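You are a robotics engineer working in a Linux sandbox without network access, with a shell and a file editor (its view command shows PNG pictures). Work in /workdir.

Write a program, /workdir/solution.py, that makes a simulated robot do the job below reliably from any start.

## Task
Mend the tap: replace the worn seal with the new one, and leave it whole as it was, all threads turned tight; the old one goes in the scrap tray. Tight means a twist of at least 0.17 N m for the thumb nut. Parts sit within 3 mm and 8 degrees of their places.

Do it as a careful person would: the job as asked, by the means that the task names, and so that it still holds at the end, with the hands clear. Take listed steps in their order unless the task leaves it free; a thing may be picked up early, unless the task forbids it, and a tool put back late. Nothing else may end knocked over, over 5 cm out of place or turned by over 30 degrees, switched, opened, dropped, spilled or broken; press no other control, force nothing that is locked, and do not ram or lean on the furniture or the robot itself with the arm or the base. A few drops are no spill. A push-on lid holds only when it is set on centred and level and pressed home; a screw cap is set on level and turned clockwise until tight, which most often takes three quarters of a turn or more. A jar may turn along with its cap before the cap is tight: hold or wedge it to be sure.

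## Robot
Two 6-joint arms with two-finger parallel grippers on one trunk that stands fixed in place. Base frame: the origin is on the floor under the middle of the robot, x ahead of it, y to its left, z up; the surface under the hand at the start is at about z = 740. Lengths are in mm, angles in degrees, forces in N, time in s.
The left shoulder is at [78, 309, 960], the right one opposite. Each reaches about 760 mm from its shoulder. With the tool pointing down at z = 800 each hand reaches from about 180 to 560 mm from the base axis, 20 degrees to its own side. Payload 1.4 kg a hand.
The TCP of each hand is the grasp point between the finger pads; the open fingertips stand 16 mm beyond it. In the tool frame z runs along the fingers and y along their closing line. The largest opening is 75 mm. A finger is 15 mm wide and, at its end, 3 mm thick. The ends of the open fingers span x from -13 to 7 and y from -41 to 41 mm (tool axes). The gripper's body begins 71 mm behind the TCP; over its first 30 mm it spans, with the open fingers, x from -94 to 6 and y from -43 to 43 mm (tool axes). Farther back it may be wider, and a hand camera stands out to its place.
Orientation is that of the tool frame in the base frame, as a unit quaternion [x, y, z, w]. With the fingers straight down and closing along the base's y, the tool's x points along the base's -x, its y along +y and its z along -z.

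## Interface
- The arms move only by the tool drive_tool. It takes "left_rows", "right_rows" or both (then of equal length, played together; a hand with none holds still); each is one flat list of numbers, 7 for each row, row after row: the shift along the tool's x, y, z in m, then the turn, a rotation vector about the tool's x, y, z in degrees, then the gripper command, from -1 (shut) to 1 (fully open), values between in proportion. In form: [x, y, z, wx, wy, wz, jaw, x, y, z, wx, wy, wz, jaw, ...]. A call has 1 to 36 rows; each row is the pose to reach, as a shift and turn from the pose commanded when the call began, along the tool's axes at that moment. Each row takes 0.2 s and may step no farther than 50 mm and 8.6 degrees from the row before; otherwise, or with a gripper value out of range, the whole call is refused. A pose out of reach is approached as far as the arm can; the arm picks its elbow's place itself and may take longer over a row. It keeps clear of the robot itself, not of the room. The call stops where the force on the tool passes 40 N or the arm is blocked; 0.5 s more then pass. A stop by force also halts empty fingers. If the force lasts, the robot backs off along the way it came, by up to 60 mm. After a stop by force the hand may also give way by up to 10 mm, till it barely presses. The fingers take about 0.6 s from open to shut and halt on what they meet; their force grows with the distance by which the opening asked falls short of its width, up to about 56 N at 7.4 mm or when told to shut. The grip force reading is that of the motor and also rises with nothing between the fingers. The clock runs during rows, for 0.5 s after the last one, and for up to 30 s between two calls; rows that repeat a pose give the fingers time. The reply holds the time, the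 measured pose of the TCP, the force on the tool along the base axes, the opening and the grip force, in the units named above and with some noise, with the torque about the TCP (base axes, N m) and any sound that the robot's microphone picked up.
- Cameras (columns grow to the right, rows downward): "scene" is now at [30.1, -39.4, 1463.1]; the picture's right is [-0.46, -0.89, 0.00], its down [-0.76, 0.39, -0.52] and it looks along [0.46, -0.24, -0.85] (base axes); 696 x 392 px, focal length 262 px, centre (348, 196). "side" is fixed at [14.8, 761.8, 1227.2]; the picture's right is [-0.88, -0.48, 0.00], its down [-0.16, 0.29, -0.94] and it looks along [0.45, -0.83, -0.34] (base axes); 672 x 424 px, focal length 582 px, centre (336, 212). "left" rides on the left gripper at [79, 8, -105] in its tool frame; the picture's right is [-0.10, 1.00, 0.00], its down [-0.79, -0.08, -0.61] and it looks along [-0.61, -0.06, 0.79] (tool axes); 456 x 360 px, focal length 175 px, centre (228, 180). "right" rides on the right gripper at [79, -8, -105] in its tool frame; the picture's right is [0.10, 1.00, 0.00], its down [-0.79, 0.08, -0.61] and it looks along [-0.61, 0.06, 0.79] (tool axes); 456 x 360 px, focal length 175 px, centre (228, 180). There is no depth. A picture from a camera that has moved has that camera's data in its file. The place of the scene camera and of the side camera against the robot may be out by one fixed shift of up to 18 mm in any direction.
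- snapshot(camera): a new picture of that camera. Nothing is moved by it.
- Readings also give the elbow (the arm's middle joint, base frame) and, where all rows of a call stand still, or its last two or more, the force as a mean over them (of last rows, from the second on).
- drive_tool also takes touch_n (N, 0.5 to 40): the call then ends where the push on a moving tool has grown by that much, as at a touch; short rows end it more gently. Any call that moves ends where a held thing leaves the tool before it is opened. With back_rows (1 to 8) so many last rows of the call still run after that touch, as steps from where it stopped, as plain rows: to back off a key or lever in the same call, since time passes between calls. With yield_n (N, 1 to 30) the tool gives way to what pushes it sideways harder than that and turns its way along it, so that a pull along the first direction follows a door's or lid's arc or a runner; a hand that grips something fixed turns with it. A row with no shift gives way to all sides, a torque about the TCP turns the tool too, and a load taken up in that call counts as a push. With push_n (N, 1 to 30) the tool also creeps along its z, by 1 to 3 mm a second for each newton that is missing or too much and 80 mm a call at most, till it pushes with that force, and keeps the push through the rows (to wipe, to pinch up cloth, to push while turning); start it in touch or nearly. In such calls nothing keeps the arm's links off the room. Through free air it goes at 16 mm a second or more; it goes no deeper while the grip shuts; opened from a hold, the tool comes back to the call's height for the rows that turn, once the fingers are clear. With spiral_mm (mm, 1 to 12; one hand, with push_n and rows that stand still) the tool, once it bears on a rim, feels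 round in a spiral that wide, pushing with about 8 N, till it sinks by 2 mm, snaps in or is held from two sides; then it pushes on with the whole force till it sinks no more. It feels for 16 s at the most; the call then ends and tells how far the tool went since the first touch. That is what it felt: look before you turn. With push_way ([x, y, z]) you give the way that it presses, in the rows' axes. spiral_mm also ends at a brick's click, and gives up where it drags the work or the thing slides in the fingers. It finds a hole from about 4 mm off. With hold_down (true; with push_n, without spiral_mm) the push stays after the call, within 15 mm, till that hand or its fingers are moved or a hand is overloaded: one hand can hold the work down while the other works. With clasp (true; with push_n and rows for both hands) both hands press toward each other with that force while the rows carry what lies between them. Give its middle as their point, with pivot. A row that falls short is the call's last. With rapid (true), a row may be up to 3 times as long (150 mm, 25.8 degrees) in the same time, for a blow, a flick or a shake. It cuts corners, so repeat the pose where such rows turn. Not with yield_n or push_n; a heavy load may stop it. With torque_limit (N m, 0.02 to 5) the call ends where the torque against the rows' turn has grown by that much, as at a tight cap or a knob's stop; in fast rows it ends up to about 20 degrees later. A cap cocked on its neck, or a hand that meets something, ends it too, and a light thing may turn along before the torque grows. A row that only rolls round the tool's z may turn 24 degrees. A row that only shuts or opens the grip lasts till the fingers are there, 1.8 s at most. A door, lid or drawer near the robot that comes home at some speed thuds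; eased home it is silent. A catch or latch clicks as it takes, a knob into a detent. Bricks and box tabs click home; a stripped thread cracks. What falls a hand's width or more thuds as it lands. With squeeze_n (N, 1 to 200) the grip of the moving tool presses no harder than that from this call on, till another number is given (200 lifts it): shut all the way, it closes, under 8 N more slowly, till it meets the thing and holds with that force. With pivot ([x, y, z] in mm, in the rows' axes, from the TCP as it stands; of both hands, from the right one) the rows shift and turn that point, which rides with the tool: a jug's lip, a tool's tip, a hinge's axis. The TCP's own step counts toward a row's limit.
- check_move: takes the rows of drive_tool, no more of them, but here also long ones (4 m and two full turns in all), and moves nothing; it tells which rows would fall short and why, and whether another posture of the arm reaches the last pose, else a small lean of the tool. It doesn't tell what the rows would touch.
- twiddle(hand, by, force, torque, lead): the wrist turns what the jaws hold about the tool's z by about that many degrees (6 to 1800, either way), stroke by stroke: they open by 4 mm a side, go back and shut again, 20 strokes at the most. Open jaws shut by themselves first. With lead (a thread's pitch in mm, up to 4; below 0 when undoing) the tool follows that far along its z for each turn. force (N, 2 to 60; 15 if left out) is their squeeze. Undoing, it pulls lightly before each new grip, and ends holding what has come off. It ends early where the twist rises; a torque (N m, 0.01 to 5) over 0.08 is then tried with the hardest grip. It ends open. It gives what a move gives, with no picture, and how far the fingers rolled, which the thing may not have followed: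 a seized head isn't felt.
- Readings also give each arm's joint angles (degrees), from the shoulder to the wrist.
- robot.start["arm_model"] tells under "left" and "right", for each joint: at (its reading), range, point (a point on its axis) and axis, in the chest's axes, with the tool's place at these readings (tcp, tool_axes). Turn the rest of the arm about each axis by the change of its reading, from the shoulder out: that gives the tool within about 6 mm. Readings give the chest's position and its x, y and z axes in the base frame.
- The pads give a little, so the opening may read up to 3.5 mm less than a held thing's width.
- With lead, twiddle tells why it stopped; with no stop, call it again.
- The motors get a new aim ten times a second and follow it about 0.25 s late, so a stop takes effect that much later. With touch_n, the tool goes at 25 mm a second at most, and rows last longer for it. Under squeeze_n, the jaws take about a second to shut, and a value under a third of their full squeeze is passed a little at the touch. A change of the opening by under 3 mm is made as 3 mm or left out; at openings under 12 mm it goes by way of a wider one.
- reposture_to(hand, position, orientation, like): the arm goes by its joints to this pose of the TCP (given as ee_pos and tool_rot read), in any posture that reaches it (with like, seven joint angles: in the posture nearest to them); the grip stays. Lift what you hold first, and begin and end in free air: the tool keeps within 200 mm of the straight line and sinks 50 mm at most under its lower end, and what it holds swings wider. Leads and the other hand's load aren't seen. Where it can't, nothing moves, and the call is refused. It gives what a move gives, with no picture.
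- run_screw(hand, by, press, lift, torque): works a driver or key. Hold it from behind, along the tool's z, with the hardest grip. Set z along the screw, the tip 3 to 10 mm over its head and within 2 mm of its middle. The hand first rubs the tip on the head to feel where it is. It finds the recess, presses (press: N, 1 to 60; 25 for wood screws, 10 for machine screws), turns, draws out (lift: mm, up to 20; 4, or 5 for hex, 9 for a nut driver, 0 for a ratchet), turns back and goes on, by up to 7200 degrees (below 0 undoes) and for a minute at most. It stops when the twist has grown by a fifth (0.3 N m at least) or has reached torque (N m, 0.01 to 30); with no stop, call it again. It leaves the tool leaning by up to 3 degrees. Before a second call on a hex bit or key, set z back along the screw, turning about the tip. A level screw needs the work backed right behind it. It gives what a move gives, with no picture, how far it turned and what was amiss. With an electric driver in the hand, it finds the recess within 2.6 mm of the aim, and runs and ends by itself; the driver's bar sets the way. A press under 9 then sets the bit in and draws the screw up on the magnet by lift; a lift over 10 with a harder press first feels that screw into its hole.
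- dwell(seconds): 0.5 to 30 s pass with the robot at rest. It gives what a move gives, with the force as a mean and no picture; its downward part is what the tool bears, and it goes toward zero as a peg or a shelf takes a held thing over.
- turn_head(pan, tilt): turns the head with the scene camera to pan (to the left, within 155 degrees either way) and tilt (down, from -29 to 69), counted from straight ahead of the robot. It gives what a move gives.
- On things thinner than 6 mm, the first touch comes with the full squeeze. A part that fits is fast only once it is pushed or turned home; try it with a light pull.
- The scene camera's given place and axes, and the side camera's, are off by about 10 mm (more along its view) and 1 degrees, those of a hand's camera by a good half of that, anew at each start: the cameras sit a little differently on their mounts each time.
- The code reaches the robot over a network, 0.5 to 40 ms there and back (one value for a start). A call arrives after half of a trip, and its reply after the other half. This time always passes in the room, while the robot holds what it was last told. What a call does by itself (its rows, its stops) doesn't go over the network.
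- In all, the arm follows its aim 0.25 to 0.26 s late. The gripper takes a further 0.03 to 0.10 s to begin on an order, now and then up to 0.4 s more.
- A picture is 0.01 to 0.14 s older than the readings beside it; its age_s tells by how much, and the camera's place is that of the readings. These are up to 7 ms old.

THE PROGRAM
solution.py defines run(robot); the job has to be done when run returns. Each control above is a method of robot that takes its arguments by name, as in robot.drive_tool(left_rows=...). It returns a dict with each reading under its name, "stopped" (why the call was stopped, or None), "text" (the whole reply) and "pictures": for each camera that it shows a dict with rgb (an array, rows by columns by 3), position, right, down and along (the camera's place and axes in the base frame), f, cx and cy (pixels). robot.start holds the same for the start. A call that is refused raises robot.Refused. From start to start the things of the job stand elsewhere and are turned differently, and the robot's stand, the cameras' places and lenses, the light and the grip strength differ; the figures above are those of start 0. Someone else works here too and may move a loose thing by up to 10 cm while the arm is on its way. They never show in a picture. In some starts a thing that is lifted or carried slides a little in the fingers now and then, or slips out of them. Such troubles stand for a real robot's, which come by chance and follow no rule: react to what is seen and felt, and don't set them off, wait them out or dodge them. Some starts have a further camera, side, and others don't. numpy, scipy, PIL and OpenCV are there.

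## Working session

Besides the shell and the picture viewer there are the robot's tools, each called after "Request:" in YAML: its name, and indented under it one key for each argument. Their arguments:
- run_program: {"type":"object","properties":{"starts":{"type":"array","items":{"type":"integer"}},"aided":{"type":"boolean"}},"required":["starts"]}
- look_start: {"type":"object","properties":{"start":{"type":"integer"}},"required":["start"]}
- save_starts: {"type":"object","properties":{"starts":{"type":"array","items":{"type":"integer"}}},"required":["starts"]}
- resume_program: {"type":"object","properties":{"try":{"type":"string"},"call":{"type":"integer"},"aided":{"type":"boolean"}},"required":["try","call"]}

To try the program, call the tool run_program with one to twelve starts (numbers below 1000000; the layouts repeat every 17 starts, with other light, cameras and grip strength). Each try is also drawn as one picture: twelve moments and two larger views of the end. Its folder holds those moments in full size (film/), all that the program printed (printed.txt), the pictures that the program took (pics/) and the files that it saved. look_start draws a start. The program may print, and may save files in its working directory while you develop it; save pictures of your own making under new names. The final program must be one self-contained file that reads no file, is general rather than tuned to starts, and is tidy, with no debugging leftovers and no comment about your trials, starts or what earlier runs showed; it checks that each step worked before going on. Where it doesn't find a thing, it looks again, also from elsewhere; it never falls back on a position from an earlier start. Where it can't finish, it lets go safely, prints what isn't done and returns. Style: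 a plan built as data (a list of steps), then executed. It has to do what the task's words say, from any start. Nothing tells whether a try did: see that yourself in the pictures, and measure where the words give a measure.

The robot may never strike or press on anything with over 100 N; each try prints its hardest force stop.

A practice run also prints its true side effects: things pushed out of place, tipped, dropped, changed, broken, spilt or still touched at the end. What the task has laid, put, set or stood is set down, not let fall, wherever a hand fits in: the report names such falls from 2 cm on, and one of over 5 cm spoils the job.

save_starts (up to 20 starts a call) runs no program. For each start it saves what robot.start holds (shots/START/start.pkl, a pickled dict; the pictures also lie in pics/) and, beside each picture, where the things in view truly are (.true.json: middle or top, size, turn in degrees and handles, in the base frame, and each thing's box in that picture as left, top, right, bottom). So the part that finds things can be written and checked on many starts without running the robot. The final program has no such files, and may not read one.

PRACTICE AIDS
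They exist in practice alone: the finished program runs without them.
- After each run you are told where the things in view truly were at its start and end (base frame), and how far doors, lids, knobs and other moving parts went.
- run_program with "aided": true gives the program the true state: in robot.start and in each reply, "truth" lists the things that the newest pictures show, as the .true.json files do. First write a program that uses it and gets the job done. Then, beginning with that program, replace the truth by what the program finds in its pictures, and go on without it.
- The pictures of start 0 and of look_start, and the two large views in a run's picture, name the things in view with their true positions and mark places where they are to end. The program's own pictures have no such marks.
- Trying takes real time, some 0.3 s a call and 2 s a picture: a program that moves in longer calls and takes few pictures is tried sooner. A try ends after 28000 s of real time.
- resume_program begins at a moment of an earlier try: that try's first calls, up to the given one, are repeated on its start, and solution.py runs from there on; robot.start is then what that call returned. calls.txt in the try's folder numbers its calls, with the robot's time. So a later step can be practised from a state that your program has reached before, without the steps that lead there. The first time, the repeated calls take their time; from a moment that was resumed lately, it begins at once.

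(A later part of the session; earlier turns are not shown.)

Request:
run_program:
  starts: [0]
  aided: true

```text
start 0: the program ran to its end; ended at 19 s after 22 calls; force stops 0; side effects: none; picture: runs/002_start0/film.png
truly, at the start (base frame, mm): new seal middle [360.0, 120.0, 758.0], turned 81.0 degrees; valve body middle [467.0, -66.0, 819.0], turned -90.0 degrees; nozzle flange middle [472.0, -50.0, 865.0], turned -90.0 degrees; thumb nut middle [472.0, -4.0, 853.0], turned -90.0 degrees; thumb nut middle [472.0, -96.0, 853.0], turned -90.0 degrees; tap scrap top [472.0, -315.0, 756.0], turned -90.0 degrees; tap stand middle [472.0, -50.0, 804.0], turned -90.0 degrees; green parts board middle [472.0, -50.0, 746.0], turned -90.0 degrees; scrap tray middle [472.0, -315.0, 766.0], turned -90.0 degrees; blue work t-shirt middle [655.0, 518.0, 784.0], its own corners (two of the hem, then the upper outer ends) [[749.0, 527.0, 745.0], [644.0, 499.0, 742.0], [735.0, 647.0, 752.0], [724.0, 458.0, 741.0]], the middle of its top edge [544.0, 550.0, 745.0], 12% lying open
truly, at the end (base frame, mm): new seal middle [360.0, 120.0, 758.0], turned 81.0 degrees; valve body middle [467.0, -66.0, 819.0], turned -90.0 degrees; nozzle flange middle [472.0, -50.0, 865.0], turned -90.0 degrees; thumb nut middle [472.0, -4.0, 853.0], turned -90.0 degrees; thumb nut middle [472.0, -96.0, 853.0], turned -90.0 degrees; tap scrap top [472.0, -315.0, 756.0], turned -90.0 degrees; scrap tray middle [472.0, -315.0, 766.0], turned -90.0 degrees; tap stand middle [472.0, -50.0, 804.0], turned -90.0 degrees; green parts board middle [472.0, -50.0, 746.0], turned -90.0 degrees; blue work t-shirt middle [655.0, 518.0, 784.0], its own corners (two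 of the hem, then the upper outer ends) [[749.0, 527.0, 745.0], [644.0, 499.0, 742.0], [735.0, 647.0, 752.0], [724.0, 458.0, 741.0]], the middle of its top edge [544.0, 550.0, 745.0], 12% lying open
 meas [ 402.  -217.7  966.5] rot err [ 0.11  4.13 -0.34] F [-9.9 -1.  -4.6] T [-0.01 -0.12 -0.11] open 75.0 stopped None J [11.6, 31.9, 0.0, 67.6, 84.5, 89.1, 12.0]
 right cmd [ 452. -110.  960.] meas [ 341.5 -274.4  998.9] rot err [ 0.34  5.16 -1.03] F [6.4 0.9 2.9] T [ 0.01 -0.04 -0.04] open 75.0 stopped None J [4.0, 16.8, 0.0, 82.1, 86.2, 89.3, 4.9]
 right cmd [382. -50. 860.] meas [ 253.5 -223.7  908.8] rot err [-0.8   7.45  1.15] F [ 5.4  1.5 -0.5] T [-0.07  0.03  0.11] open 75.0 stopped None J [17.1, 4.7, 0.0, 118.0, 64.7, 88.7, 15.9]
 right cmd [382. -50. 800.] meas [ 246.8 -222.9  855.5] rot err [-0.46  6.42  0.23] F [ 0.9 -1.6  1.8] T [-0.04  0.04  0.07] open 75.0 stopped None J [17.6, 7.5, 0.0, 127.9, 50.9, 88.6, 17.2]
[{'name': 'new seal', 'centre': [360.0, 120.0, 758.0], 'size': [36.0, 36.0, 12.0], 'yaw': 81.0, 'tilt': 0, 'foot_top_z': [752.0, 764.0]}, {'name': 'valve body', 'centre': [467.0, -66.0, 819.0], 'size': [144.0, 58.0, 34.0], 'yaw': -90.0, 'tilt': 0, 'foot_top_z': [802.0, 836.0]}, {'name': 'nozzle flange', 'centre': [472.0, -50.0, 865.0], 'size': [112.0, 46.0, 59.0], 'yaw': -90.0, 'tilt': 0, 'foot_top_z': [836.0, 895.0]}, {'name': 'thumb nut', 'centre': [472.0, -4.0, 853.0], 'size': [25.0, 25.0, 16.0], 'yaw': -90.0, 'tilt': 0, 'foot_top_z': [845.0, 861.0]}, {'name': 'thumb nut', 'centre': [472.0, -96.0, 853.0], 'size': [25.0, 25.0, 16.0], 'yaw': -90.0, 'tilt': 0, 'foot_top_z': [845.0, 861.0]}, {'name': 'tap scrap', 'top': [472.0, -315.0, 756.0], 'size': [104.0, 84.0], 'yaw': -90.0}, {'name': 'scrap tray', 'centre': [472.0, -315.0, 766.0], 'size': [110.0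, 90.0, 28.0], 'yaw': -90.0, 'tilt': 0, 'foot_top_z': [752.0, 780.0]}, {'name': 'tap stand', 'centre': [472.0, -50.0, 804.0], 'size': [150.0, 110.0, 104.0], 'yaw': -90.0, 'tilt': 0, 'foot_top_z': [752.0, 856.0]}, {'name': 'green parts board', 'centre': [472.0, -50.0, 746.0], 'size': [700.0, 260.0, 12.0], 'yaw': -90.0, 'tilt': 0, 'foot_top_z': [740.0, 752.0]}, {'name': 'blue work t-shirt', 'centre': [655.0, 518.0, 784.0], 'corners': [[570.0, 619.0, 742.0], [592.0, 442.0, 801.0], [746.0, 446.0, 743.0], [719.0, 665.0, 747.0]], 'top_z': 884.0, 'own_corners': [[749.0, 527.0, 745.0], [644.0, 499.0, 742.0], [735.0, 647.0, 752.0], [724.0, 458.0, 741.0]], 'lies_open': 0.12, 'neck': [544.0, 550.0, 745.0]}]
 right cmd [352. -50. 960.] meas [ 242.5 -220.2 1002.3] rot err [-0.11  4.7   0.23] F [ 1.3 -1.3 -3.6] T [-0.02 -0.14  0.07] open 75.0 stopped None J [18.5, -2.8, 0.0, 103.3, 84.0, 88.6, 18.2]
```

```bash
cd /workdir; ls -R runs/002_start0 | head -80; cat runs/002_start0/printed.txt | cut -c1-300; cat runs/002_start0/calls.txt | cut -c1-250
```

```text
runs/002_start0:
calls.txt
film
film.png
pics
printed.txt
solution.py

runs/002_start0/film:
00_0s.png
01_0s.png
02_4s.png
03_4s.png
04_4s.png
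05_10s.png
06_10s.png
07_15s.png
08_15s.png
09_15s.png
10_19s.png
11_19s.png

runs/002_start0/pics:
000_left.json
000_left.png
000_right.json
000_right.png
000_scene.json
000_scene.png
000_side.json
000_side.png
004_scene.json
004_scene.png
006_right.json
006_right.png
008_right.json
008_right.png
011_right.json
011_right.png
013_right.json
013_right.png
015_right.json
015_right.png
017_right.json
017_right.png
021_right.json
021_right.png
023_right.json
023_right.png
[{'name': 'new seal', 'centre': [360.0, 120.0, 758.0], 'size': [36.0, 36.0, 12.0], 'yaw': 81.0, 'tilt': 0, 'foot_top_z': [752.0, 764.0]}, {'name': 'valve body', 'centre': [467.0, -66.0, 819.0], 'size': [144.0, 58.0, 34.0], 'yaw': -90.0, 'tilt': 0, 'foot_top_z': [802.0, 836.0]}, {'name': 'nozzle flan
 left cmd [ 300.  380. 1000.] meas [298.5 383.8 993.3] rot err [-0.11  1.15 -1.15] F [-0.1  0.  -2.4] T [ 0.1  -0.03 -0.07] open 75.0 stopped None J [-16.2, 5.8, 0.0, 95.6, 79.6, 90.2, -17.4]
time: 1.0
left_ee_pos: [298.5, 383.8, 993.3]
left_tool_rot: [0.01, 1.0, -0.001, -0.01]
left_force: [-0.1, 0.0, -2.4]
left_torque: [0.1, -0.03, -0.07]
left_opening: 75.0
left_grip_force: 0.0
left_joint angles: [-16.2, 5.8, 0.0, 95.6, 79.6, 90.2, -17.4]
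left_elbow: [105.0, 312.9, 1222.9]
right_ee_pos: [298.6, -145.4, 994.9]
right_tool_rot: [-0.006, 1.0, 0.004, -0.001]
right_force: [1.2, 0.4, 0.2]
right_torque: [0.0, -0.01, -0.06]
right_opening: 75.0
right_grip_force: 0.1
right_joint angles: [28.5, 10.9, 0.0, 89.2, 79.7, 89.5, 27.9]
right_elbow: [121.0, -267.1, 1219.0]
left joints allow a turn about the tool's z of: [100.0, -140.0]
chest position: [0.0, -0.0, 960.1]
chest axes: [[1.0, 0.0, 0.0], [0.0, 1.0, 0.0], [0.0, 0.0, 1.0]]
head pan, tilt: [-27.4, 58.5]
dict_keys(['stopped', 'text', 'time', 'left_ee_pos', 'left_tool_rot', 'left_force', 'left_torque', 'left_opening', 'left_grip_force', 'left_joint angles', 'left_elbow', 'right_ee_pos', 'right_tool_rot', 'right_force', 'right_torque', 'right_opening', 'right_grip_force', 'right_joint angles', 'right_
 right cmd [ 300. -330. 1000.] meas [ 300.9 -327.1  997.2] rot err [ 0.    0.34 -1.83] F [ 1.3  0.1 -0.6] T [ 0.08 -0.05 -0.14] open 75.0 stopped None J [-5.7, 3.4, 0.0, 97.2, 79.7, 90.0, -3.8]
time: 4.3
left_ee_pos: [298.8, 381.8, 994.0]
left_tool_rot: [0.0, 1.0, -0.001, -0.01]
left_force: [-0.9, 1.0, -2.9]
left_torque: [0.06, -0.07, -0.05]
left_opening: 75.0
left_grip_force: 0.0
left_joint angles: [-16.1, 5.8, 0.0, 95.5, 79.7, 90.2, -16.1]
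left_elbow: [105.0, 312.9, 1222.9]
right_ee_pos: [300.9, -328.9, 997.4]
right_tool_rot: [0.005, 1.0, 0.0, -0.003]
right_force: [1.8, 0.5, -0.9]
right_torque: [0.03, -0.08, -0.08]
right_opening: 75.0
right_grip_force: 0.2
right_joint angles: [-5.9, 3.4, 0.0, 97.2, 79.7, 90.0, -5.3]
right_elbow: [94.9, -304.1, 1224.2]
chest position: [0.0, -0.0, 960.1]
chest axes: [[1.0, 0.0, 0.0], [0.0, 1.0, 0.0], [0.0, 0.0, 1.0]]
head pan, tilt: [0.1, 45.0] dict_keys([])
 right cmd [600.  70. 930.] meas [477.7 -94.5 962.2] rot err [0.96 5.36 0.59] F [-12.4  -6.2  -4.9] T [ 0.06 -0.08  0.09] open 75.0 stopped None J [25.1, 52.4, 0.0, 31.5, 86.9, 93.1, 24.4]
 right cmd [600. -50. 930.] meas [ 475.2 -214.2  950.3] rot err [-0.69  7.89 -1.83] F [11.   1.9  3. ] T [-0.03  0.04 -0.06] open 75.0 stopped None J [11.3, 39.5, 0.0, 57.3, 76.5, 92.4, 12.8]
 right cmd [ 600. -140.  930.] meas [ 476.9 -304.8  951.1] rot err [-0.33  7.55 -1.89] F [11.3 -1.6  3.3] T [ 0.    0.08 -0.12] open 75.0 stopped None J [-0.6, 36.7, 0.0, 61.7, 74.1, 90.7, 1.2]
taken
 right cmd [472. -50. 960.] meas [ 361.6 -220.2  993.9] rot err [-0.11  4.81  1.03] F [8.4 0.9 2.7] T [-0.04 -0.1   0.09] open 75.0 stopped None J [12.7, 23.2, 0.0, 74.4, 87.1, 89.1, 11.7]
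 right cmd [452. -50. 925.] meas [ 328.8 -222.   965.3] rot err [-0.69  7.45  0.34] F [7.  1.7 2.5] T [-0.08  0.05  0.08] open 75.0 stopped None J [13.5, 17.9, 0.0, 88.9, 80.7, 89.0, 13.1]
 right cmd [522. -50. 930.] meas [ 402.  -217.7  966.5] rot err [ 0.11  4.13 -0.34] F [-9.9 -1.  -4.6] T [-0.01 -0.12 -0.11] open 75.0 stopped None J [11.6, 31.9, 0.0, 67.6, 84.5, 89.1, 12.0]
 right cmd [ 452. -110.  960.] meas [ 341.5 -274.4  998.9] rot err [ 0.34  5.16 -1.03] F [6.4 0.9 2.9] T [ 0.01 -0.04 -0.04] open 75.0 stopped None J [4.0, 16.8, 0.0, 82.1, 86.2, 89.3, 4.9]
 right cmd [382. -50. 860.] meas [ 253.5 -223.7  908.8] rot err [-0.8   7.45  1.15] F [ 5.4  1.5 -0.5] T [-0.07  0.03  0.11] open 75.0 stopped None J [17.1, 4.7, 0.0, 118.0, 64.7, 88.7, 15.9]
 right cmd [382. -50. 800.] meas [ 246.8 -222.9  855.5] rot err [-0.46  6.42  0.23] F [ 0.9 -1.6  1.8] T [-0.04  0.04  0.07] open 75.0 stopped None J [17.6, 7.5, 0.0, 127.9, 50.9, 88.6, 17.2]
[{'name': 'new seal', 'centre': [360.0, 120.0, 758.0], 'size': [36.0, 36.0, 12.0], 'yaw': 81.0, 'tilt': 0, 'foot_top_z': [752.0, 764.0]}, {'name': 'valve body', 'centre': [467.0, -66.0, 819.0], 'size': [144.0, 58.0, 34.0], 'yaw': -90.0, 'tilt': 0, 'foot_top_z': [802.0, 836.0]}, {'name': 'nozzle flan
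 right cmd [352. -50. 960.] meas [ 242.5 -220.2 1002.3] rot err [-0.11  4.7   0.23] F [ 1.3 -1.3 -3.6] T [-0.02 -0.14  0.07] open 75.0 stopped None J [18.5, -2.8, 0.0, 103.3, 84.0, 88.6, 18.2]
1 1.0 s drive_tool
2 2.9 s drive_tool
3 4.3 s turn_head
4 4.3 s snapshot
5 7.1 s drive_tool
6 7.1 s snapshot
7 8.5 s drive_tool
8 8.5 s snapshot
9 9.7 s drive_tool
10 9.7 s snapshot
11 11.5 s drive_tool
12 11.5 s snapshot
13 12.4 s drive_tool
14 12.5 s snapshot
15 13.8 s drive_tool
16 13.8 s snapshot
17 15.1 s drive_tool
18 16.7 s drive_tool
19 16.7 s snapshot
20 17.7 s drive_tool
21 17.7 s snapshot
22 19.5 s drive_tool
```

```bash
cd /workdir; cat > dev/mont.py <<'EOF'
import sys, numpy as np
from PIL import Image, ImageDraw
out, cols, scale = sys.argv[1], int(sys.argv[2]), float(sys.argv[3])
ims=[]
for f in sys.argv[4:]:
    crop=None
    if '@' in f:
        f,c=f.split('@'); crop=tuple(map(int,c.split(',')))
    im=Image.open(f).convert('RGB')
    if crop: im=im.crop(crop)
    im=im.resize((int(im.width*scale),int(im.height*scale)),Image.BICUBIC)
    ImageDraw.Draw(im).text((3,3),f.split('/')[-1],fill=(255,255,0))
    ims.append(im)
W=max(i.width for i in ims);H=max(i.height for i in ims)
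rows=(len(ims)+cols-1)//cols
M=Image.new('RGB',(W*cols,H*rows))
for k,i in enumerate(ims): M.paste(i,((k%cols)*W,(k//cols)*H))
M.save(out)
EOF
P=runs/002_start0/pics; python3 dev/mont.py pics/m.png 2 1.5 $P/004_scene.png@150,60,600,360 $P/006_right.png $P/008_right.png $P/013_right.png
```

```text
(no output)
```

View /workdir/pics/m.png

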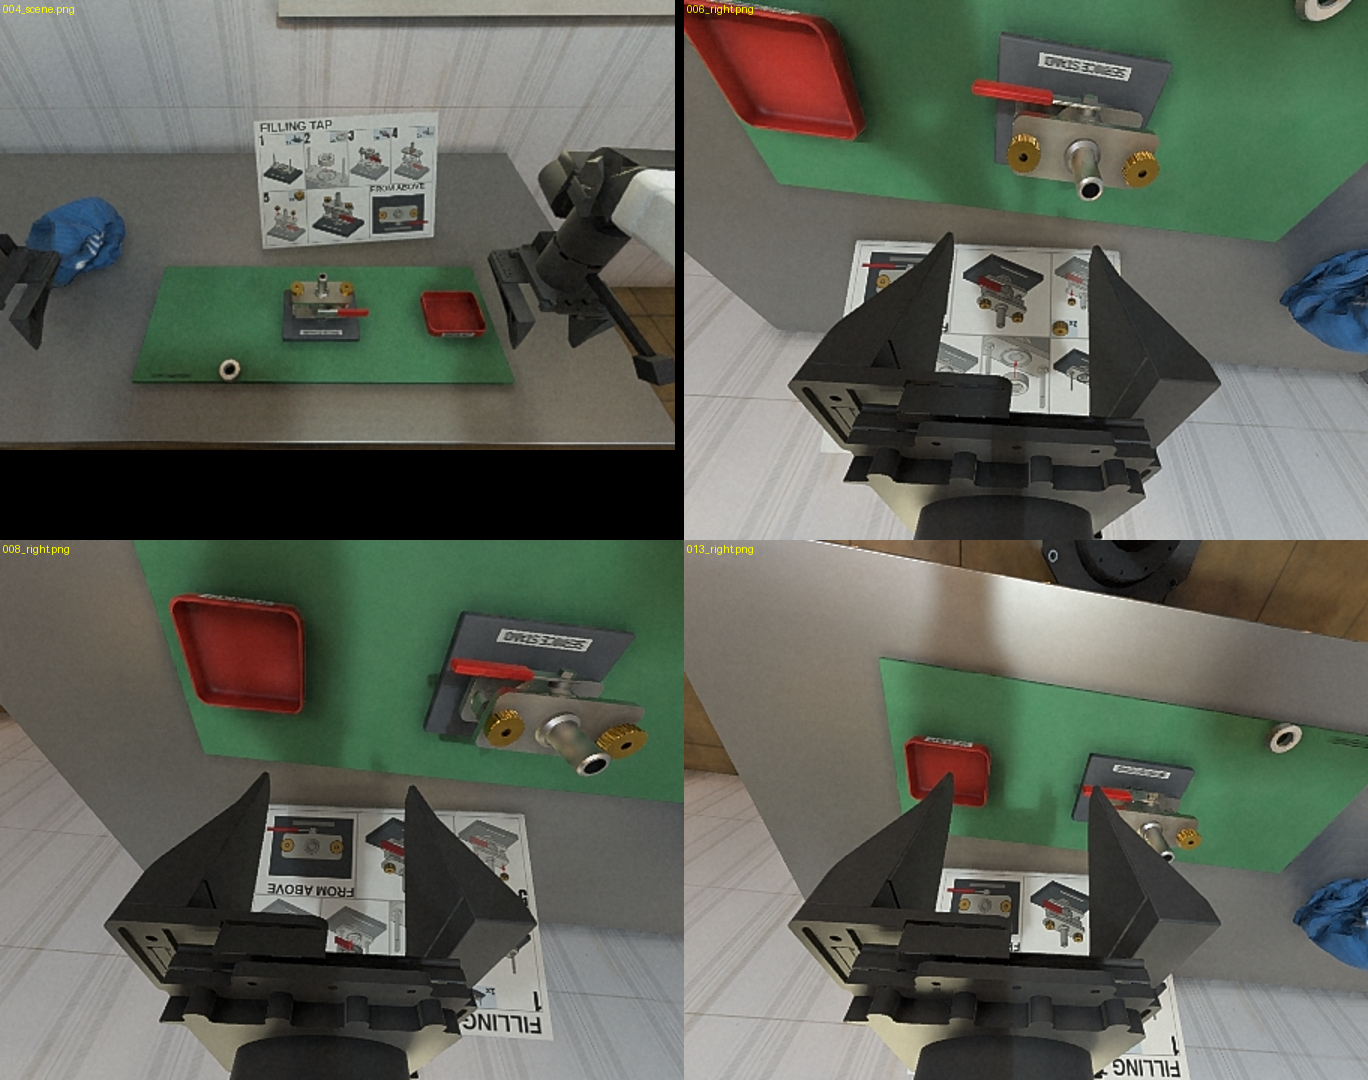

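```bash
cd /workdir; cat > dev/kin.py <<'EOF'
import numpy as np, pickle
from scipy.spatial.transform import Rotation as Rot
from scipy.optimize import least_squares
class Kin:
    def __init__(s, start, side):
        m = start['arm_model'][side]
        s.at=np.array(m['at']); s.rng=np.array(m['range']); s.pt=np.array(m['point'])+start['chest position']; s.ax=np.array(m['axis'])
        s.tcp=np.array(m['tcp'])+start['chest position']; s.R0=np.array(m['tool_axes']).T
        s.act=[0,1,3,4,5,6]
    def fk(s,q):
        R=np.eye(3); t=np.zeros(3)
        for i in s.act:
            Ri=Rot.from_rotvec(s.ax[i]/np.linalg.norm(s.ax[i])*np.radians(q[i]-s.at[i])).as_matrix()
            t=t+R@(s.pt[i]-Ri@s.pt[i]); R=R@Ri
        return R@s.tcp+t, R@s.R0
    def ik(s,p,R,q0=None):
        q0=s.at if q0 is None else np.array(q0)
        def full(x):
            q=np.zeros(7); q[s.act]=x; return q
        def res(x):
            pp,RR=s.fk(full(x)); return np.r_[pp-p, 5*Rot.from_matrix(RR@R.T).as_rotvec(degrees=True)]
        o=least_squares(res,np.clip(q0[s.act],s.rng[s.act,0]+.1,s.rng[s.act,1]-.1),bounds=(s.rng[s.act,0],s.rng[s.act,1]))
        return full(o.x), np.linalg.norm(o.fun)
if __name__=='__main__':
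    st=pickle.load(open('shots/0/start.pkl','rb'))
    DOWN=np.diag([-1.,1,-1])
    K=Kin(st,'right')
    print(K.fk([11.6, 31.9, 0.0, 67.6, 84.5, 89.1, 12.0]), K.fk([25.1, 52.4, 0.0, 31.5, 86.9, 93.1, 24.4]))
    Rz=lambda a:Rot.from_euler('z',a,degrees=True).as_matrix()
    for yaw in (0,45,90,135):
      print('yaw rel radial',yaw)
      for z in (765,810,860,900,940,980):
        ok=[]
        for r in range(200,700,10):
            q,e=K.ik(np.array([60+r,-300,z]),Rz(yaw)@DOWN)
            if e<1: ok.append((r,q.round(0)))
        print(z,ok[0][0] if ok else None,ok[-1] if ok else None)
EOF
python3 dev/kin.py
```

```text
(array([ 401.86192194, -217.81020231,  966.45764177]), array([[-9.97373022e-01,  7.59842022e-03, -7.15758635e-02],
       [ 7.54479582e-03,  9.99971681e-01,  1.31792085e-03],
       [ 7.15759818e-02,  7.49653475e-04, -9.97474250e-01]])) (array([477.58598874, -94.26680064, 962.58619199]), array([[-0.9858063 , -0.00928155,  0.16744053],
       [-0.00622352,  0.99980719,  0.01868868],
       [-0.16757148,  0.01735205, -0.98574546]]))
yaw rel radial 0
765 200 (490, array([-0., 83.,  0., 18., 79., 90., -0.]))
810 200 (480, array([-0., 73.,  0., 29., 79., 90., -0.]))
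860 200 (470, array([-0., 68.,  0., 26., 86., 90., -0.]))
900 200 (450, array([-0., 59.,  0., 35., 86., 90., -0.]))
940 200 (420, array([-0., 48.,  0., 46., 86., 90., -0.]))
980 200 (380, array([-0., 36.,  0., 57., 87., 90., -0.]))
yaw rel radial 45
765 200 (500, array([  3.,  80.,   0.,  24.,  76.,  90., -42.]))
810 200 (490, array([  3.,  71.,   0.,  31.,  77.,  90., -42.]))
860 200 (480, array([  3.,  67.,   0.,  29.,  84.,  90., -42.]))
900 200 (460, array([  4.,  58.,   0.,  37.,  85.,  90., -41.]))
940 200 (430, array([  4.,  47.,   0.,  48.,  85.,  90., -41.]))
980 200 (390, array([  4.,  36.,   0.,  58.,  87.,  90., -41.]))
yaw rel radial 90
765 200 (530, array([  5.,  80.,   0.,  25.,  76.,  90., -85.]))
810 200 (520, array([  5.,  71.,   0.,  32.,  77.,  90., -85.]))
860 200 (510, array([  5.,  67.,   0.,  29.,  84.,  90., -85.]))
900 200 (490, array([  5.,  58.,   0.,  37.,  85.,  90., -85.]))
940 200 (460, array([  5.,  47.,   0.,  48.,  85.,  90., -85.]))
980 200 (420, array([  6.,  36.,   0.,  57.,  87.,  90., -84.]))
yaw rel radial 135
765 None None
810 None None
860 None None
900 None None
940 None None
980 None None
```

```bash
cd /workdir; cat > dev/lib0.py <<'EOF'
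import numpy as np, cv2, pickle, json, time
from scipy.spatial.transform import Rotation as Rot
from scipy.optimize import least_squares
from PIL import Image
np.set_printoptions(suppress=True, linewidth=200)
DOWN = np.diag([-1.0, 1.0, -1.0])
def Rz(a): return Rot.from_euler('z', a, degrees=True).as_matrix()
def Ry(a): return Rot.from_euler('y', a, degrees=True).as_matrix()
def Rx(a): return Rot.from_euler('x', a, degrees=True).as_matrix()
def ori(yaw, tilt): return Rz(yaw) @ Ry(-tilt) @ DOWN
class Kin:
    def __init__(s, start, side):
        m = start['arm_model'][side]
        s.at=np.array(m['at']); s.rng=np.array(m['range']); s.pt=np.array(m['point'])+start['chest position']; s.ax=np.array(m['axis'])
        s.tcp=np.array(m['tcp'])+start['chest position']; s.R0=np.array(m['tool_axes']).T
        s.act=[0,1,3,4,5,6]
    def fk(s,q):
        R=np.eye(3); t=np.zeros(3)
        for i in s.act:
            Ri=Rot.from_rotvec(s.ax[i]/np.linalg.norm(s.ax[i])*np.radians(q[i]-s.at[i])).as_matrix()
            t=t+R@(s.pt[i]-Ri@s.pt[i]); R=R@Ri
        return R@s.tcp+t, R@s.R0
    def ik(s,p,R,q0=None):
        q0=s.at if q0 is None else np.array(q0)
        def full(x):
            q=np.zeros(7); q[s.act]=x; return q
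        def res(x):
            pp,RR=s.fk(full(x)); return np.r_[pp-p, 5*Rot.from_matrix(RR@R.T).as_rotvec(degrees=True)]
        o=least_squares(res,np.clip(q0[s.act],s.rng[s.act,0]+3,s.rng[s.act,1]-3),bounds=(s.rng[s.act,0]+2,s.rng[s.act,1]-2))
        return full(o.x), np.linalg.norm(o.fun)
class Arm:
    def __init__(s, robot, side):
        s.robot, s.side = robot, side
        s.take(robot.start)
        s.cp, s.cR = s.p.copy(), s.R.copy()
        s.jaw = 1.0
        s.kin = Kin(robot.start, side)
    def take(s, r):
        s.r = r
        s.p = np.array(r[s.side+'_ee_pos'], float)
        s.R = Rot.from_quat(r[s.side+'_tool_rot']).as_matrix()
        s.f = np.array(r[s.side+'_force'], float)
        s.t = np.array(r[s.side+'_torque'], float)
        s.open = r[s.side+'_opening']
        s.q = np.array(r[s.side+'_joint angles'])
    def rows(s, p, R, jaw, step=30, astep=7, hold=0):
        d = s.cR.T @ (np.array(p, float) - s.cp)
        w = Rot.from_matrix(s.cR.T @ R).as_rotvec(degrees=True)
        n = max(1, int(np.ceil(max(np.linalg.norm(d)/step, np.linalg.norm(w)/astep))))
        rows = []
        for i in list(range(1, n+1)) + [n]*hold:
            rows += list(d*i/n/1000) + list(w*i/n) + [jaw]
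        return [float(x) for x in rows]
    def move(s, p, R=None, jaw=None, step=30, astep=7, hold=0, **kw):
        if R is None: R = s.cR
        if jaw is not None: s.jaw = jaw
        q, e = s.kin.ik(np.array(p, float), R, s.q)
        if e > 1:
            print('UNREACHABLE', p, e); return None
        r = s.robot.drive_tool(**{s.side+'_rows': s.rows(p, R, s.jaw, step, astep, hold)}, **kw)
        s.take(r)
        s.cp, s.cR = np.array(p, float), R.copy()
        return r
    def show(s, tag=''):
        print(tag, s.side[0], 't', s.r['time'], 'cmd', s.cp.round(1), 'err', (s.p-s.cp).round(1), 'rot', Rot.from_matrix(s.R @ s.cR.T).as_rotvec(degrees=True).round(1), 'F', s.f, 'T', s.t, 'o', s.open, s.r['stopped'] or '', 'J', s.q)
def thing(r, name):
    return [t for t in r['truth'] if t['name'] == name]
LOG=[]
def snap(robot, cam, tag=''):
    r = robot.snapshot(camera=cam)
    LOG.append((tag, cam, r))
    return r
def savelog():
    pickle.dump(LOG, open('log.pkl','wb'))
EOF
cat dev/lib0.py > solution.py; cat >> solution.py <<'EOF'
def run(robot):
    L, R = Arm(robot,'left'), Arm(robot,'right')
    c = np.array(thing(robot.start,'tap stand')[0]['centre'])
    r = R.move([280, -330, 990], DOWN); R.show()
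    L.move([400, 240, 980], ori(-10, 30)); L.show()
    # leaflet
    for y,z in ((c[1]+210,960), (c[1]+110,960), (c[1]+10,960), (c[1]-70,960),(c[1]+210,880)):
        L.move([c[0]+215+(z-960)*0.7, y, z+40], ori(0, 45), hold=3); L.show()
        r = snap(robot,'left','leaf')
    print(r.keys())
    L.move([400, 240, 980], ori(-10, 30)); L.show()
    for yaw, tilt, d, z in ((0,0,(0,0),930),(-30,0,(0,0),930),(-70,0,(0,0),930),(40,0,(0,0),930),(-30,20,(0,0),930),(0,30,(-40,0),900),(0,45,(-80,0),850),(-40,45,(-90,70),850),(-80,45,(-20,110),850),(-80,20,(0,60),900),(-30,0,(0,46),890),(0,0,(40,0),920)):
        L.move([c[0]+d[0], c[1]+d[1], z], ori(yaw,tilt), hold=3); L.show()
        snap(robot,'left','tap')
    p0=np.array([c[0], c[1]+46, 920.])
    L.move(p0, ori(-20,0)); L.show()
    for k in range(4):
        L.take(robot.dwell(seconds=0.5)); L.show('dwell')
    for ax in range(3):
        for st in (1,2,3,4,3,2,1,0):
            p=p0.copy(); p[ax]+=st
            L.move(p); L.show('step')
        L.take(robot.dwell(seconds=1.5)); L.show('dwell')
    for jaw in (1,0.5,0,-0.5,-1):
        L.move(p0,jaw=jaw,hold=4); L.show('jaw'); snap(robot,'left','jaw')
    savelog()
EOF
```

```text
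(no output)
```

Request:
run_program:
  starts: [16]
  aided: true

```text
start 16: the program ran to its end; ended at 81 s after 77 calls; force stops 0; side effects: none; picture: runs/003_start16/film.png
truly, at the start (base frame, mm): new seal middle [453.0, 295.0, 758.0], turned 57.0 degrees; valve body middle [416.0, 84.0, 819.0], turned -90.0 degrees; nozzle flange middle [422.0, 100.0, 865.0], turned -90.0 degrees; thumb nut middle [422.0, 146.0, 853.0], turned -90.0 degrees; thumb nut middle [422.0, 54.0, 853.0], turned -90.0 degrees; tap scrap top [422.0, -165.0, 756.0], turned -90.0 degrees; tap stand middle [422.0, 100.0, 804.0], turned -90.0 degrees; scrap tray middle [422.0, -165.0, 766.0], turned -90.0 degrees; green parts board middle [422.0, 100.0, 746.0], turned -90.0 degrees
truly, at the end (base frame, mm): new seal middle [453.0, 295.0, 758.0], turned 57.0 degrees; valve body middle [416.0, 84.0, 819.0], turned -90.0 degrees; nozzle flange middle [422.0, 100.0, 865.0], turned -90.0 degrees; thumb nut middle [422.0, 146.0, 853.0], turned -90.0 degrees; thumb nut middle [422.0, 54.0, 853.0], turned -90.0 degrees; tap scrap top [422.0, -165.0, 756.0], turned -90.0 degrees; tap stand middle [422.0, 100.0, 804.0], turned -90.0 degrees; green parts board middle [422.0, 100.0, 746.0], turned -90.0 degrees; scrap tray middle [422.0, -165.0, 766.0], turned -90.0 degrees; tap leaflet middle [703.0, -23.0, 873.0], turned -82.0 degrees
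.4  0.  65.9 75.1 89.4  2.2]
dwell l t 64.7 cmd [422. 146. 920.] err [ 0.1 -2.8  3.9] rot [-0.8 -0.3 -0.7] F [-0.9  0.1  0.8] T [-0.07  0.01 -0.04] o 75.0  J [22.9 38.4  0.  65.9 75.1 89.4  2.2]
step l t 65.4 cmd [422. 146. 921.] err [-0.1 -2.9  2.9] rot [-0.8 -0.3 -0.7] F [-0.7  1.  -0.4] T [-0.08  0.01 -0.06] o 75.0  J [23.  38.4  0.  65.9 75.1 89.4  2.2]
step l t 66.1 cmd [422. 146. 922.] err [ 0.  -2.5  2. ] rot [-0.7 -0.2 -0.7] F [-4.8  1.6 -2.3] T [-0.08 -0.05 -0.06] o 75.0  J [22.9 38.3  0.  66.  75.2 89.4  2.2]
step l t 66.9 cmd [422. 146. 923.] err [-0.1 -2.4  1.1] rot [-0.7 -0.2 -0.7] F [-4.6  3.6 -1.9] T [-0.07 -0.03 -0.07] o 75.0  J [22.9 38.3  0.  66.  75.2 89.4  2.2]
step l t 67.6 cmd [422. 146. 924.] err [-0.9 -2.3  0.4] rot [-0.7 -0.1 -0.7] F [-6.2  1.9 -1.9] T [-0.07 -0.02 -0.09] o 75.0  J [22.9 38.3  0.  65.9 75.4 89.4  2.2]
step l t 68.3 cmd [422. 146. 923.] err [-0.8 -2.1  1.3] rot [-0.7 -0.1 -0.7] F [-4.   1.1 -1.2] T [-0.08 -0.04 -0.06] o 75.0  J [22.9 38.4  0.  65.9 75.4 89.4  2.2]
step l t 69.1 cmd [422. 146. 922.] err [-0.7 -2.1  2.3] rot [-0.7 -0.1 -0.7] F [-4.3  1.5 -1.1] T [-0.05 -0.06 -0.1 ] o 75.0  J [22.9 38.4  0.  65.9 75.4 89.4  2.2]
step l t 69.8 cmd [422. 146. 921.] err [-0.5 -2.1  3.2] rot [-0.7 -0.1 -0.7] F [-3.7  1.5 -0.9] T [-0.02  0.04 -0.06] o 75.0  J [22.9 38.4  0.  65.9 75.3 89.4  2.2]
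step l t 70.5 cmd [422. 146. 920.] err [-0.2 -2.3  4.2] rot [-0.7 -0.1 -0.7] F [ 0.  -0.1  1.2] T [-0.05  0.05 -0.05] o 75.0  J [22.9 38.4  0.  65.9 75.3 89.4  2.2]
dwell l t 72.6 cmd [422. 146. 920.] err [-0.3 -2.3  4.1] rot [-0.7 -0.1 -0.7] F [ 0.3 -0.4  0.9] T [-0.06  0.05 -0.06] o 75.0  J [22.9 38.4  0.  65.9 75.3 89.5  2.2]
jaw l t 74.1 cmd [422. 146. 920.] err [-0.3 -2.3  4.1] rot [-0.7 -0.1 -0.7] F [ 1.2 -0.6  1.4] T [-0.05  0.07 -0.04] o 75.0  J [22.9 38.4  0.  65.9 75.3 89.5  2.2]
jaw l t 75.9 cmd [422. 146. 920.] err [-0.2 -2.2  3.4] rot [-0.7 -0.1 -0.7] F [ 4.6 -2.3  1.7] T [-0.05  0.09 -0.04] o 56.0  J [22.9 38.4  0.  66.  75.2 89.5  2.2]
jaw l t 77.8 cmd [422. 146. 920.] err [-0.3 -2.1  3.4] rot [-0.7 -0.1 -0.6] F [ 3.6 -1.6  1.9] T [-0.01  0.05 -0.07] o 38.0  J [22.9 38.4  0.  66.1 75.2 89.5  2.2]
jaw l t 79.6 cmd [422. 146. 920.] err [-0.4 -2.   3.3] rot [-0.7 -0.1 -0.6] F [ 3.9 -1.4  1.7] T [-0.04  0.06 -0.07] o 19.0  J [22.9 38.4  0.  66.1 75.2 89.5  2.2]
jaw l t 81.3 cmd [422. 146. 920.] err [-0.5 -1.9  3.2] rot [-0.7 -0.1 -0.6] F [ 3.7 -0.7  2. ] T [-0.06  0.04 -0.09] o 0.0  J [22.9 38.4  0.  66.1 75.2 89.5  2.2]
```

```bash
cd /workdir; ls runs/003_start16 runs/003_start16/pics | tr '\n' ' '; cut -c1-175 runs/003_start16/printed.txt | sed 's/o 75.0//' | head -48; P=runs/003_start16/pics; F=($(ls $P/*_left.png | tail -n +2)); python3 - <<'EOF'
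import glob
from PIL import Image
F=sorted(glob.glob('/workdir/runs/003_start16/pics/*_left.png'))[1:6]
M=Image.new('RGB',(456*2*2,230*2*3))
for k,f in enumerate(F):
    M.paste(Image.open(f).crop((0,0,456,230)).rotate(180).resize((912,460),Image.BICUBIC),((k%2)*912,(k//2)*460))
M.save('/workdir/pics/m.png')
EOF
```

```text
runs/003_start16: calls.txt film film.png log.pkl pics printed.txt solution.py  runs/003_start16/pics: 000_left.json 000_left.png 000_right.json 000_right.png 000_scene.json 000_scene.png 000_side.json 000_side.png 005_left.json 005_left.png 007_left.json 007_left.png 009_left.json 009_left.png 010_left.json 010_left.png 013_left.json 013_left.png 016_left.json 016_left.png 019_left.json 019_left.png 021_left.json 021_left.png 024_left.json 024_left.png 026_left.json 026_left.png 029_left.json 029_left.png 031_left.json 031_left.png 033_left.json 033_left.png 036_left.json 036_left.png 038_left.json 038_left.png 040_left.json 040_left.png 041_left.json 041_left.png 081_left.json 081_left.png 083_left.json 083_left.png 085_left.json 085_left.png 088_left.json 088_left.png 090_left.json 090_left.png  r t 2.4 cmd [ 280. -330.  990.] err [-4.4  1.   0.5] rot [-0.9  0.7 -1.5] F [ 1.4  0.4 -0.5] T [-0.02  0.06 -0.07]   J [ -6.   -1.8   0.  104.2  78.3  91.   -4.4]
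 l t 3.9 cmd [400. 240. 980.] err [-9.7  0.4 -4. ] rot [0.7 3.5 1. ] F [ 6.2 -3.3  2.9] T [0.04 0.06 0.07]   J [ 10.4  -0.9   0.  107.7  46.7  90.7   1.2]
 l t 6.8 cmd [ 637.  310. 1000.] err [-1.7 -0.8  8.1] rot [ 0.6 -1.2 -0.2] F [-13.   -1.3  -5.2] T [ 0.05 -0.09  0.03]   J [-0.9 38.1  0.  57.  38.7 89.6 -1.3]
 l t 8.8 cmd [ 637.  210. 1000.] err [ 0.1 -3.   9.9] rot [-0.3 -1.1 -0.9] F [-11.5   2.6  -3.7] T [-0.03 -0.08 -0.12]   J [10.6 42.   0.  49.8 42.5 96.9  7. ]
 l t 10.8 cmd [ 637.  110. 1000.] err [-0.3 -2.8 15.2] rot [-0.8 -1.9 -0.7] F [-8.8  3.3 -3. ] T [-0.03 -0.06 -0.09]   J [ 21.3  56.5   0.   22.1  56.2 104.2  14.9]
UNREACHABLE [np.float64(637.0), np.float64(30.0), 1000] 24.27766304511281
 l t 10.8 cmd [ 637.  110. 1000.] err [-0.3 -2.8 15.2] rot [-0.8 -1.9 -0.7] F [-8.8  3.3 -3. ] T [-0.03 -0.06 -0.09]   J [ 21.3  56.5   0.   22.1  56.2 104.2  14.9]
 l t 13.6 cmd [581. 310. 920.] err [ 0.9  0.6 -7.9] rot [0.2 1.3 0.7] F [ 8.8 -0.1 -0.1] T [0.02 0.12 0.11]   J [-1.1 28.8  0.  92.3 15.3 89.9 -0.5]
dict_keys(['stopped', 'text', 'taken', 'truth', 'pictures'])
 l t 15.6 cmd [400. 240. 980.] err [10.8  1.2  1. ] rot [-0.2 -2.   0.2] F [ 5.8 -0.2  1.7] T [ 0.07 -0.14 -0.03]   J [  9.5  -1.3   0.  108.6  40.7  89.9  -0.5]
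 l t 17.9 cmd [422. 100. 930.] err [1.6 4.8 2.4] rot [ 0.5 -1.  -0.2] F [-9.3  5.3 -3.1] T [ 0.04 -0.06 -0.06]   J [25.9 42.3  0.  57.3 79.7 90.9 25.7]
 l t 20.1 cmd [422. 100. 930.] err [1.5 2.9 5. ] rot [-0.1 -1.2  1. ] F [-6.7  5.  -2. ] T [ 0.04 -0.08  0.03]   J [28.7 43.5  0.  54.8 80.7 90.5 -0.2]
 l t 22.4 cmd [422. 100. 930.] err [ 0.8  3.6 -8.6] rot [1.1 1.  1.1] F [10.  -4.6  1.5] T [0.1  0.02 0.06]   J [ 32.2  43.3   0.   58.6  79.6  90.4 -36.7]
 l t 26.8 cmd [422. 100. 930.] err [-1.7 -0.2 -8.3] rot [ 1.   1.2 -0.8] F [10.1 -4.8  1.8] T [ 0.04  0.06 -0.03]   J [23.8 38.7  0.  66.1 76.8 90.4 63. ]
 l t 30.4 cmd [422. 100. 930.] err [ 1.3  3.3 -7.3] rot [1.  0.9 1.2] F [ 8.  -4.   1.1] T [0.06 0.03 0.09]   J [28.6 24.1  0.  88.  49.1 90.3 -0.4]
 l t 32.5 cmd [382. 100. 900.] err [-1.8  0.  -4.3] rot [ 0.2  1.5 -0.4] F [ 6.7 -3.2  0.5] T [ 0.02  0.13 -0.06]   J [ 35.6  12.5   0.  111.4  32.2 106.2  31.8]
 l t 34.3 cmd [342. 100. 850.] err [-2.   0.6 -4.4] rot [ 0.7  1.5 -0.6] F [ 5.3 -4.1 -1.3] T [ 0.07  0.13 -0.09]   J [ 45.4   6.3   0.  138.1   2.1 119.5  35.5]
 l t 36.6 cmd [332. 170. 850.] err [ 4.6 -3.2  0.8] rot [ 0.  -0.5  0.5] F [ 5.2 -4.4 -2.5] T [ 0.02 -0.11  0.1 ]   J [ 20.5  -7.8   0.  153.7  -9.8  76.7 -13.8]
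 l t 39.0 cmd [402. 210. 850.] err [-1.  -0.9  0.4] rot [ 0.8 -0.4  0.3] F [-5.2 -2.1 -0.4] T [ 0.09 -0.02  0.05]   J [  1.4  17.4   0.  119.9  31.   46.9 -74. ]
 l t 41.0 cmd [422. 160. 900.] err [-0.2  1.   5.6] rot [-0.9 -0.9 -0.3] F [-5.6  1.9 -1.9] T [-0.1  -0.07 -0.05]   J [ 18.7  21.4   0.   95.3  52.2  71.9 -59.9]
 l t 43.7 cmd [422. 146. 890.] err [-0.3  1.4  5. ] rot [-1.  -0.7  0.1] F [-9.2  4.8 -2.2] T [-0.09 -0.08 -0.04]   J [23.4 37.8  0.  73.5 67.7 89.3 -6.6]
UNREACHABLE [np.float64(462.0), np.float64(100.0), 920] 4.644581619817169
 l t 43.7 cmd [422. 146. 890.] err [-0.3  1.4  5. ] rot [-1.  -0.7  0.1] F [-9.2  4.8 -2.2] T [-0.09 -0.08 -0.04]   J [23.4 37.8  0.  73.5 67.7 89.3 -6.6]
 l t 44.8 cmd [422. 146. 920.] err [ 0.7 -2.7  1.4] rot [-1.  -1.  -1.9] F [-7.9  3.1 -2.5] T [-0.05 -0.04 -0.05]   J [23.  37.7  0.  67.5 73.6 89.4  1.1]
dwell l t 45.8 cmd [422. 146. 920.] err [-3.4 -1.7  2.5] rot [-0.7 -0.1 -0.7] F [-8.3  3.2 -3.1] T [-0.1  0.  -0.1]   J [23.  37.7  0.  67.4 74.6 89.4  2.2]
dwell l t 46.8 cmd [422. 146. 920.] err [-3.4 -1.7  2.5] rot [-0.7 -0.1 -0.7] F [-8.2  2.4 -2.8] T [-0.1  -0.02 -0.05]   J [23.  37.7  0.  67.3 74.6 89.4  2.2]
dwell l t 47.8 cmd [422. 146. 920.] err [-3.3 -1.8  2.6] rot [-0.7 -0.1 -0.7] F [-8.1  2.9 -3.1] T [-0.07 -0.03 -0.07]   J [23.  37.7  0.  67.3 74.6 89.4  2.2]
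dwell l t 48.8 cmd [422. 146. 920.] err [-3.2 -1.8  2.6] rot [-0.7 -0.1 -0.7] F [-8.8  3.9 -1.3] T [-0.1  -0.04 -0.06]   J [23.  37.7  0.  67.3 74.6 89.4  2.2]
step l t 49.5 cmd [423. 146. 920.] err [-3.2 -1.8  3.6] rot [-0.7 -0.2 -0.8] F [-10.2   4.1  -2.7] T [-0.07 -0.02 -0.03]   J [22.9 37.7  0.  67.  74.7 89.4  2.2]
step l t 50.3 cmd [424. 146. 920.] err [-4.1 -2.   4. ] rot [-0.8 -0.3 -0.8] F [-10.8   3.5  -3.6] T [-0.11 -0.05 -0.04]   J [22.9 37.7  0.  66.9 74.7 89.4  2.2]
step l t 51.0 cmd [425. 146. 920.] err [-2.7 -2.9  5.4] rot [-0.8 -0.7 -0.7] F [-9.7  4.6 -3. ] T [-0.06 -0.01 -0.07]   J [22.9 38.1  0.  66.  75.  89.4  2.2]
step l t 51.8 cmd [426. 146. 920.] err [-3.7 -2.9  5. ] rot [-0.8 -0.4 -0.7] F [-11.    3.1  -2.4] T [-0.06 -0.04 -0.08]   J [22.9 38.2  0.  65.9 75.1 89.4  2.2]
step l t 52.5 cmd [425. 146. 920.] err [-2.4 -2.9  4.7] rot [-0.8 -0.4 -0.7] F [-9.6  3.7 -1.9] T [-0.06 -0.04 -0.03]   J [22.9 38.3  0.  65.9 75.1 89.4  2.2]
step l t 53.2 cmd [424. 146. 920.] err [-1.2 -3.1  4.6] rot [-0.8 -0.4 -0.7] F [-5.7  1.9 -1.7] T [-0.07 -0.01 -0.07]   J [22.9 38.3  0.  65.8 75.1 89.4  2.2]
step l t 54.0 cmd [423. 146. 920.] err [ 0.  -3.1  4.7] rot [-0.8 -0.6 -0.8] F [-3.2  0.9 -0.1] T [-0.04  0.02 -0.06]   J [22.9 38.3  0.  65.8 75.1 89.4  2.2]
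step l t 54.7 cmd [422. 146. 920.] err [ 1.1 -3.2  4.8] rot [-0.8 -0.6 -0.8] F [0.1 0.2 1.7] T [-0.05  0.05 -0.04]   J [22.9 38.3  0.  65.8 75.1 89.4  2.2]
dwell l t 56.7 cmd [422. 146. 920.] err [ 1.  -3.1  4.6] rot [-0.8 -0.6 -0.8] F [-0.1 -0.2  0.5] T [-0.03  0.01 -0.04]   J [22.9 38.3  0.  65.8 75.1 89.4  2.2]
step l t 57.5 cmd [422. 147. 920.] err [ 1.2 -3.9  4.7] rot [-0.8 -0.6 -0.7] F [ 1.4 -1.3  2.1] T [-0.03  0.05 -0.02]   J [22.9 38.3  0.  65.8 75.1 89.4  2.2]
step l t 58.2 cmd [422. 148. 920.] err [ 1.3 -4.8  4.7] rot [-0.8 -0.6 -0.7] F [ 2.2 -1.7  1.8] T [-0.04  0.02 -0.01]   J [22.9 38.3  0.  65.8 75.1 89.4  2.1]
step l t 58.9 cmd [422. 149. 920.] err [ 1.2 -5.5  4.7] rot [-0.8 -0.6 -0.7] F [ 1.8 -2.2  2.1] T [-0.01  0.02 -0.02]   J [22.8 38.3  0.  65.8 75.1 89.4  2.1]
step l t 59.7 cmd [422. 150. 920.] err [ 1.2 -6.4  4.7] rot [-0.8 -0.4 -0.7] F [ 3.6 -2.1  1.7] T [-0.05  0.03  0.02]   J [22.8 38.3  0.  65.8 75.1 89.4  2.1]
step l t 60.4 cmd [422. 149. 920.] err [ 1.2 -5.4  4.5] rot [-0.8 -0.4 -0.7] F [ 3.4 -2.6  1.9] T [-0.05  0.04 -0.01]   J [22.8 38.4  0.  65.8 75.1 89.4  2.1]
step l t 61.2 cmd [422. 148. 920.] err [ 0.9 -4.4  4.3] rot [-0.8 -0.4 -0.7] F [ 3.9 -1.9  2.7] T [-0.05  0.02 -0.03]   J [22.9 38.4  0.  65.9 75.1 89.4  2.2]
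step l t 61.9 cmd [422. 147. 920.] err [ 0.3 -3.5  4. ] rot [-0.8 -0.3 -0.7] F [ 0.1 -0.4  0. ] T [-0.06  0.03 -0.06]   J [22.9 38.3  0.  65.9 75.1 89.4  2.2]
step l t 62.6 cmd [422. 146. 920.] err [ 0.2 -2.8  4. ] rot [-0.8 -0.3 -0.7] F [-0.9 -0.3  0.9] T [-0.06  0.04 -0.04]   J [22.9 38.4  0.  65.9 75.1 89.4  2.2]
dwell l t 64.7 cmd [422. 146. 920.] err [ 0.1 -2.8  3.9] rot [-0.8 -0.3 -0.7] F [-0.9  0.1  0.8] T [-0.07  0.01 -0.04]   J [22.9 38.4  0.  65.9 75.1 89.4  2.2]
step l t 65.4 cmd [422. 146. 921.] err [-0.1 -2.9  2.9] rot [-0.8 -0.3 -0.7] F [-0.7  1.  -0.4] T [-0.08  0.01 -0.06]   J [23.  38.4  0.  65.9 75.1 89.4  2.2]
step l t 66.1 cmd [422. 146. 922.] err [ 0.  -2.5  2. ] rot [-0.7 -0.2 -0.7] F [-4.8  1.6 -2.3] T [-0.08 -0.05 -0.06]   J [22.9 38.3  0.  66.  75.2 89.4  2.2]
```

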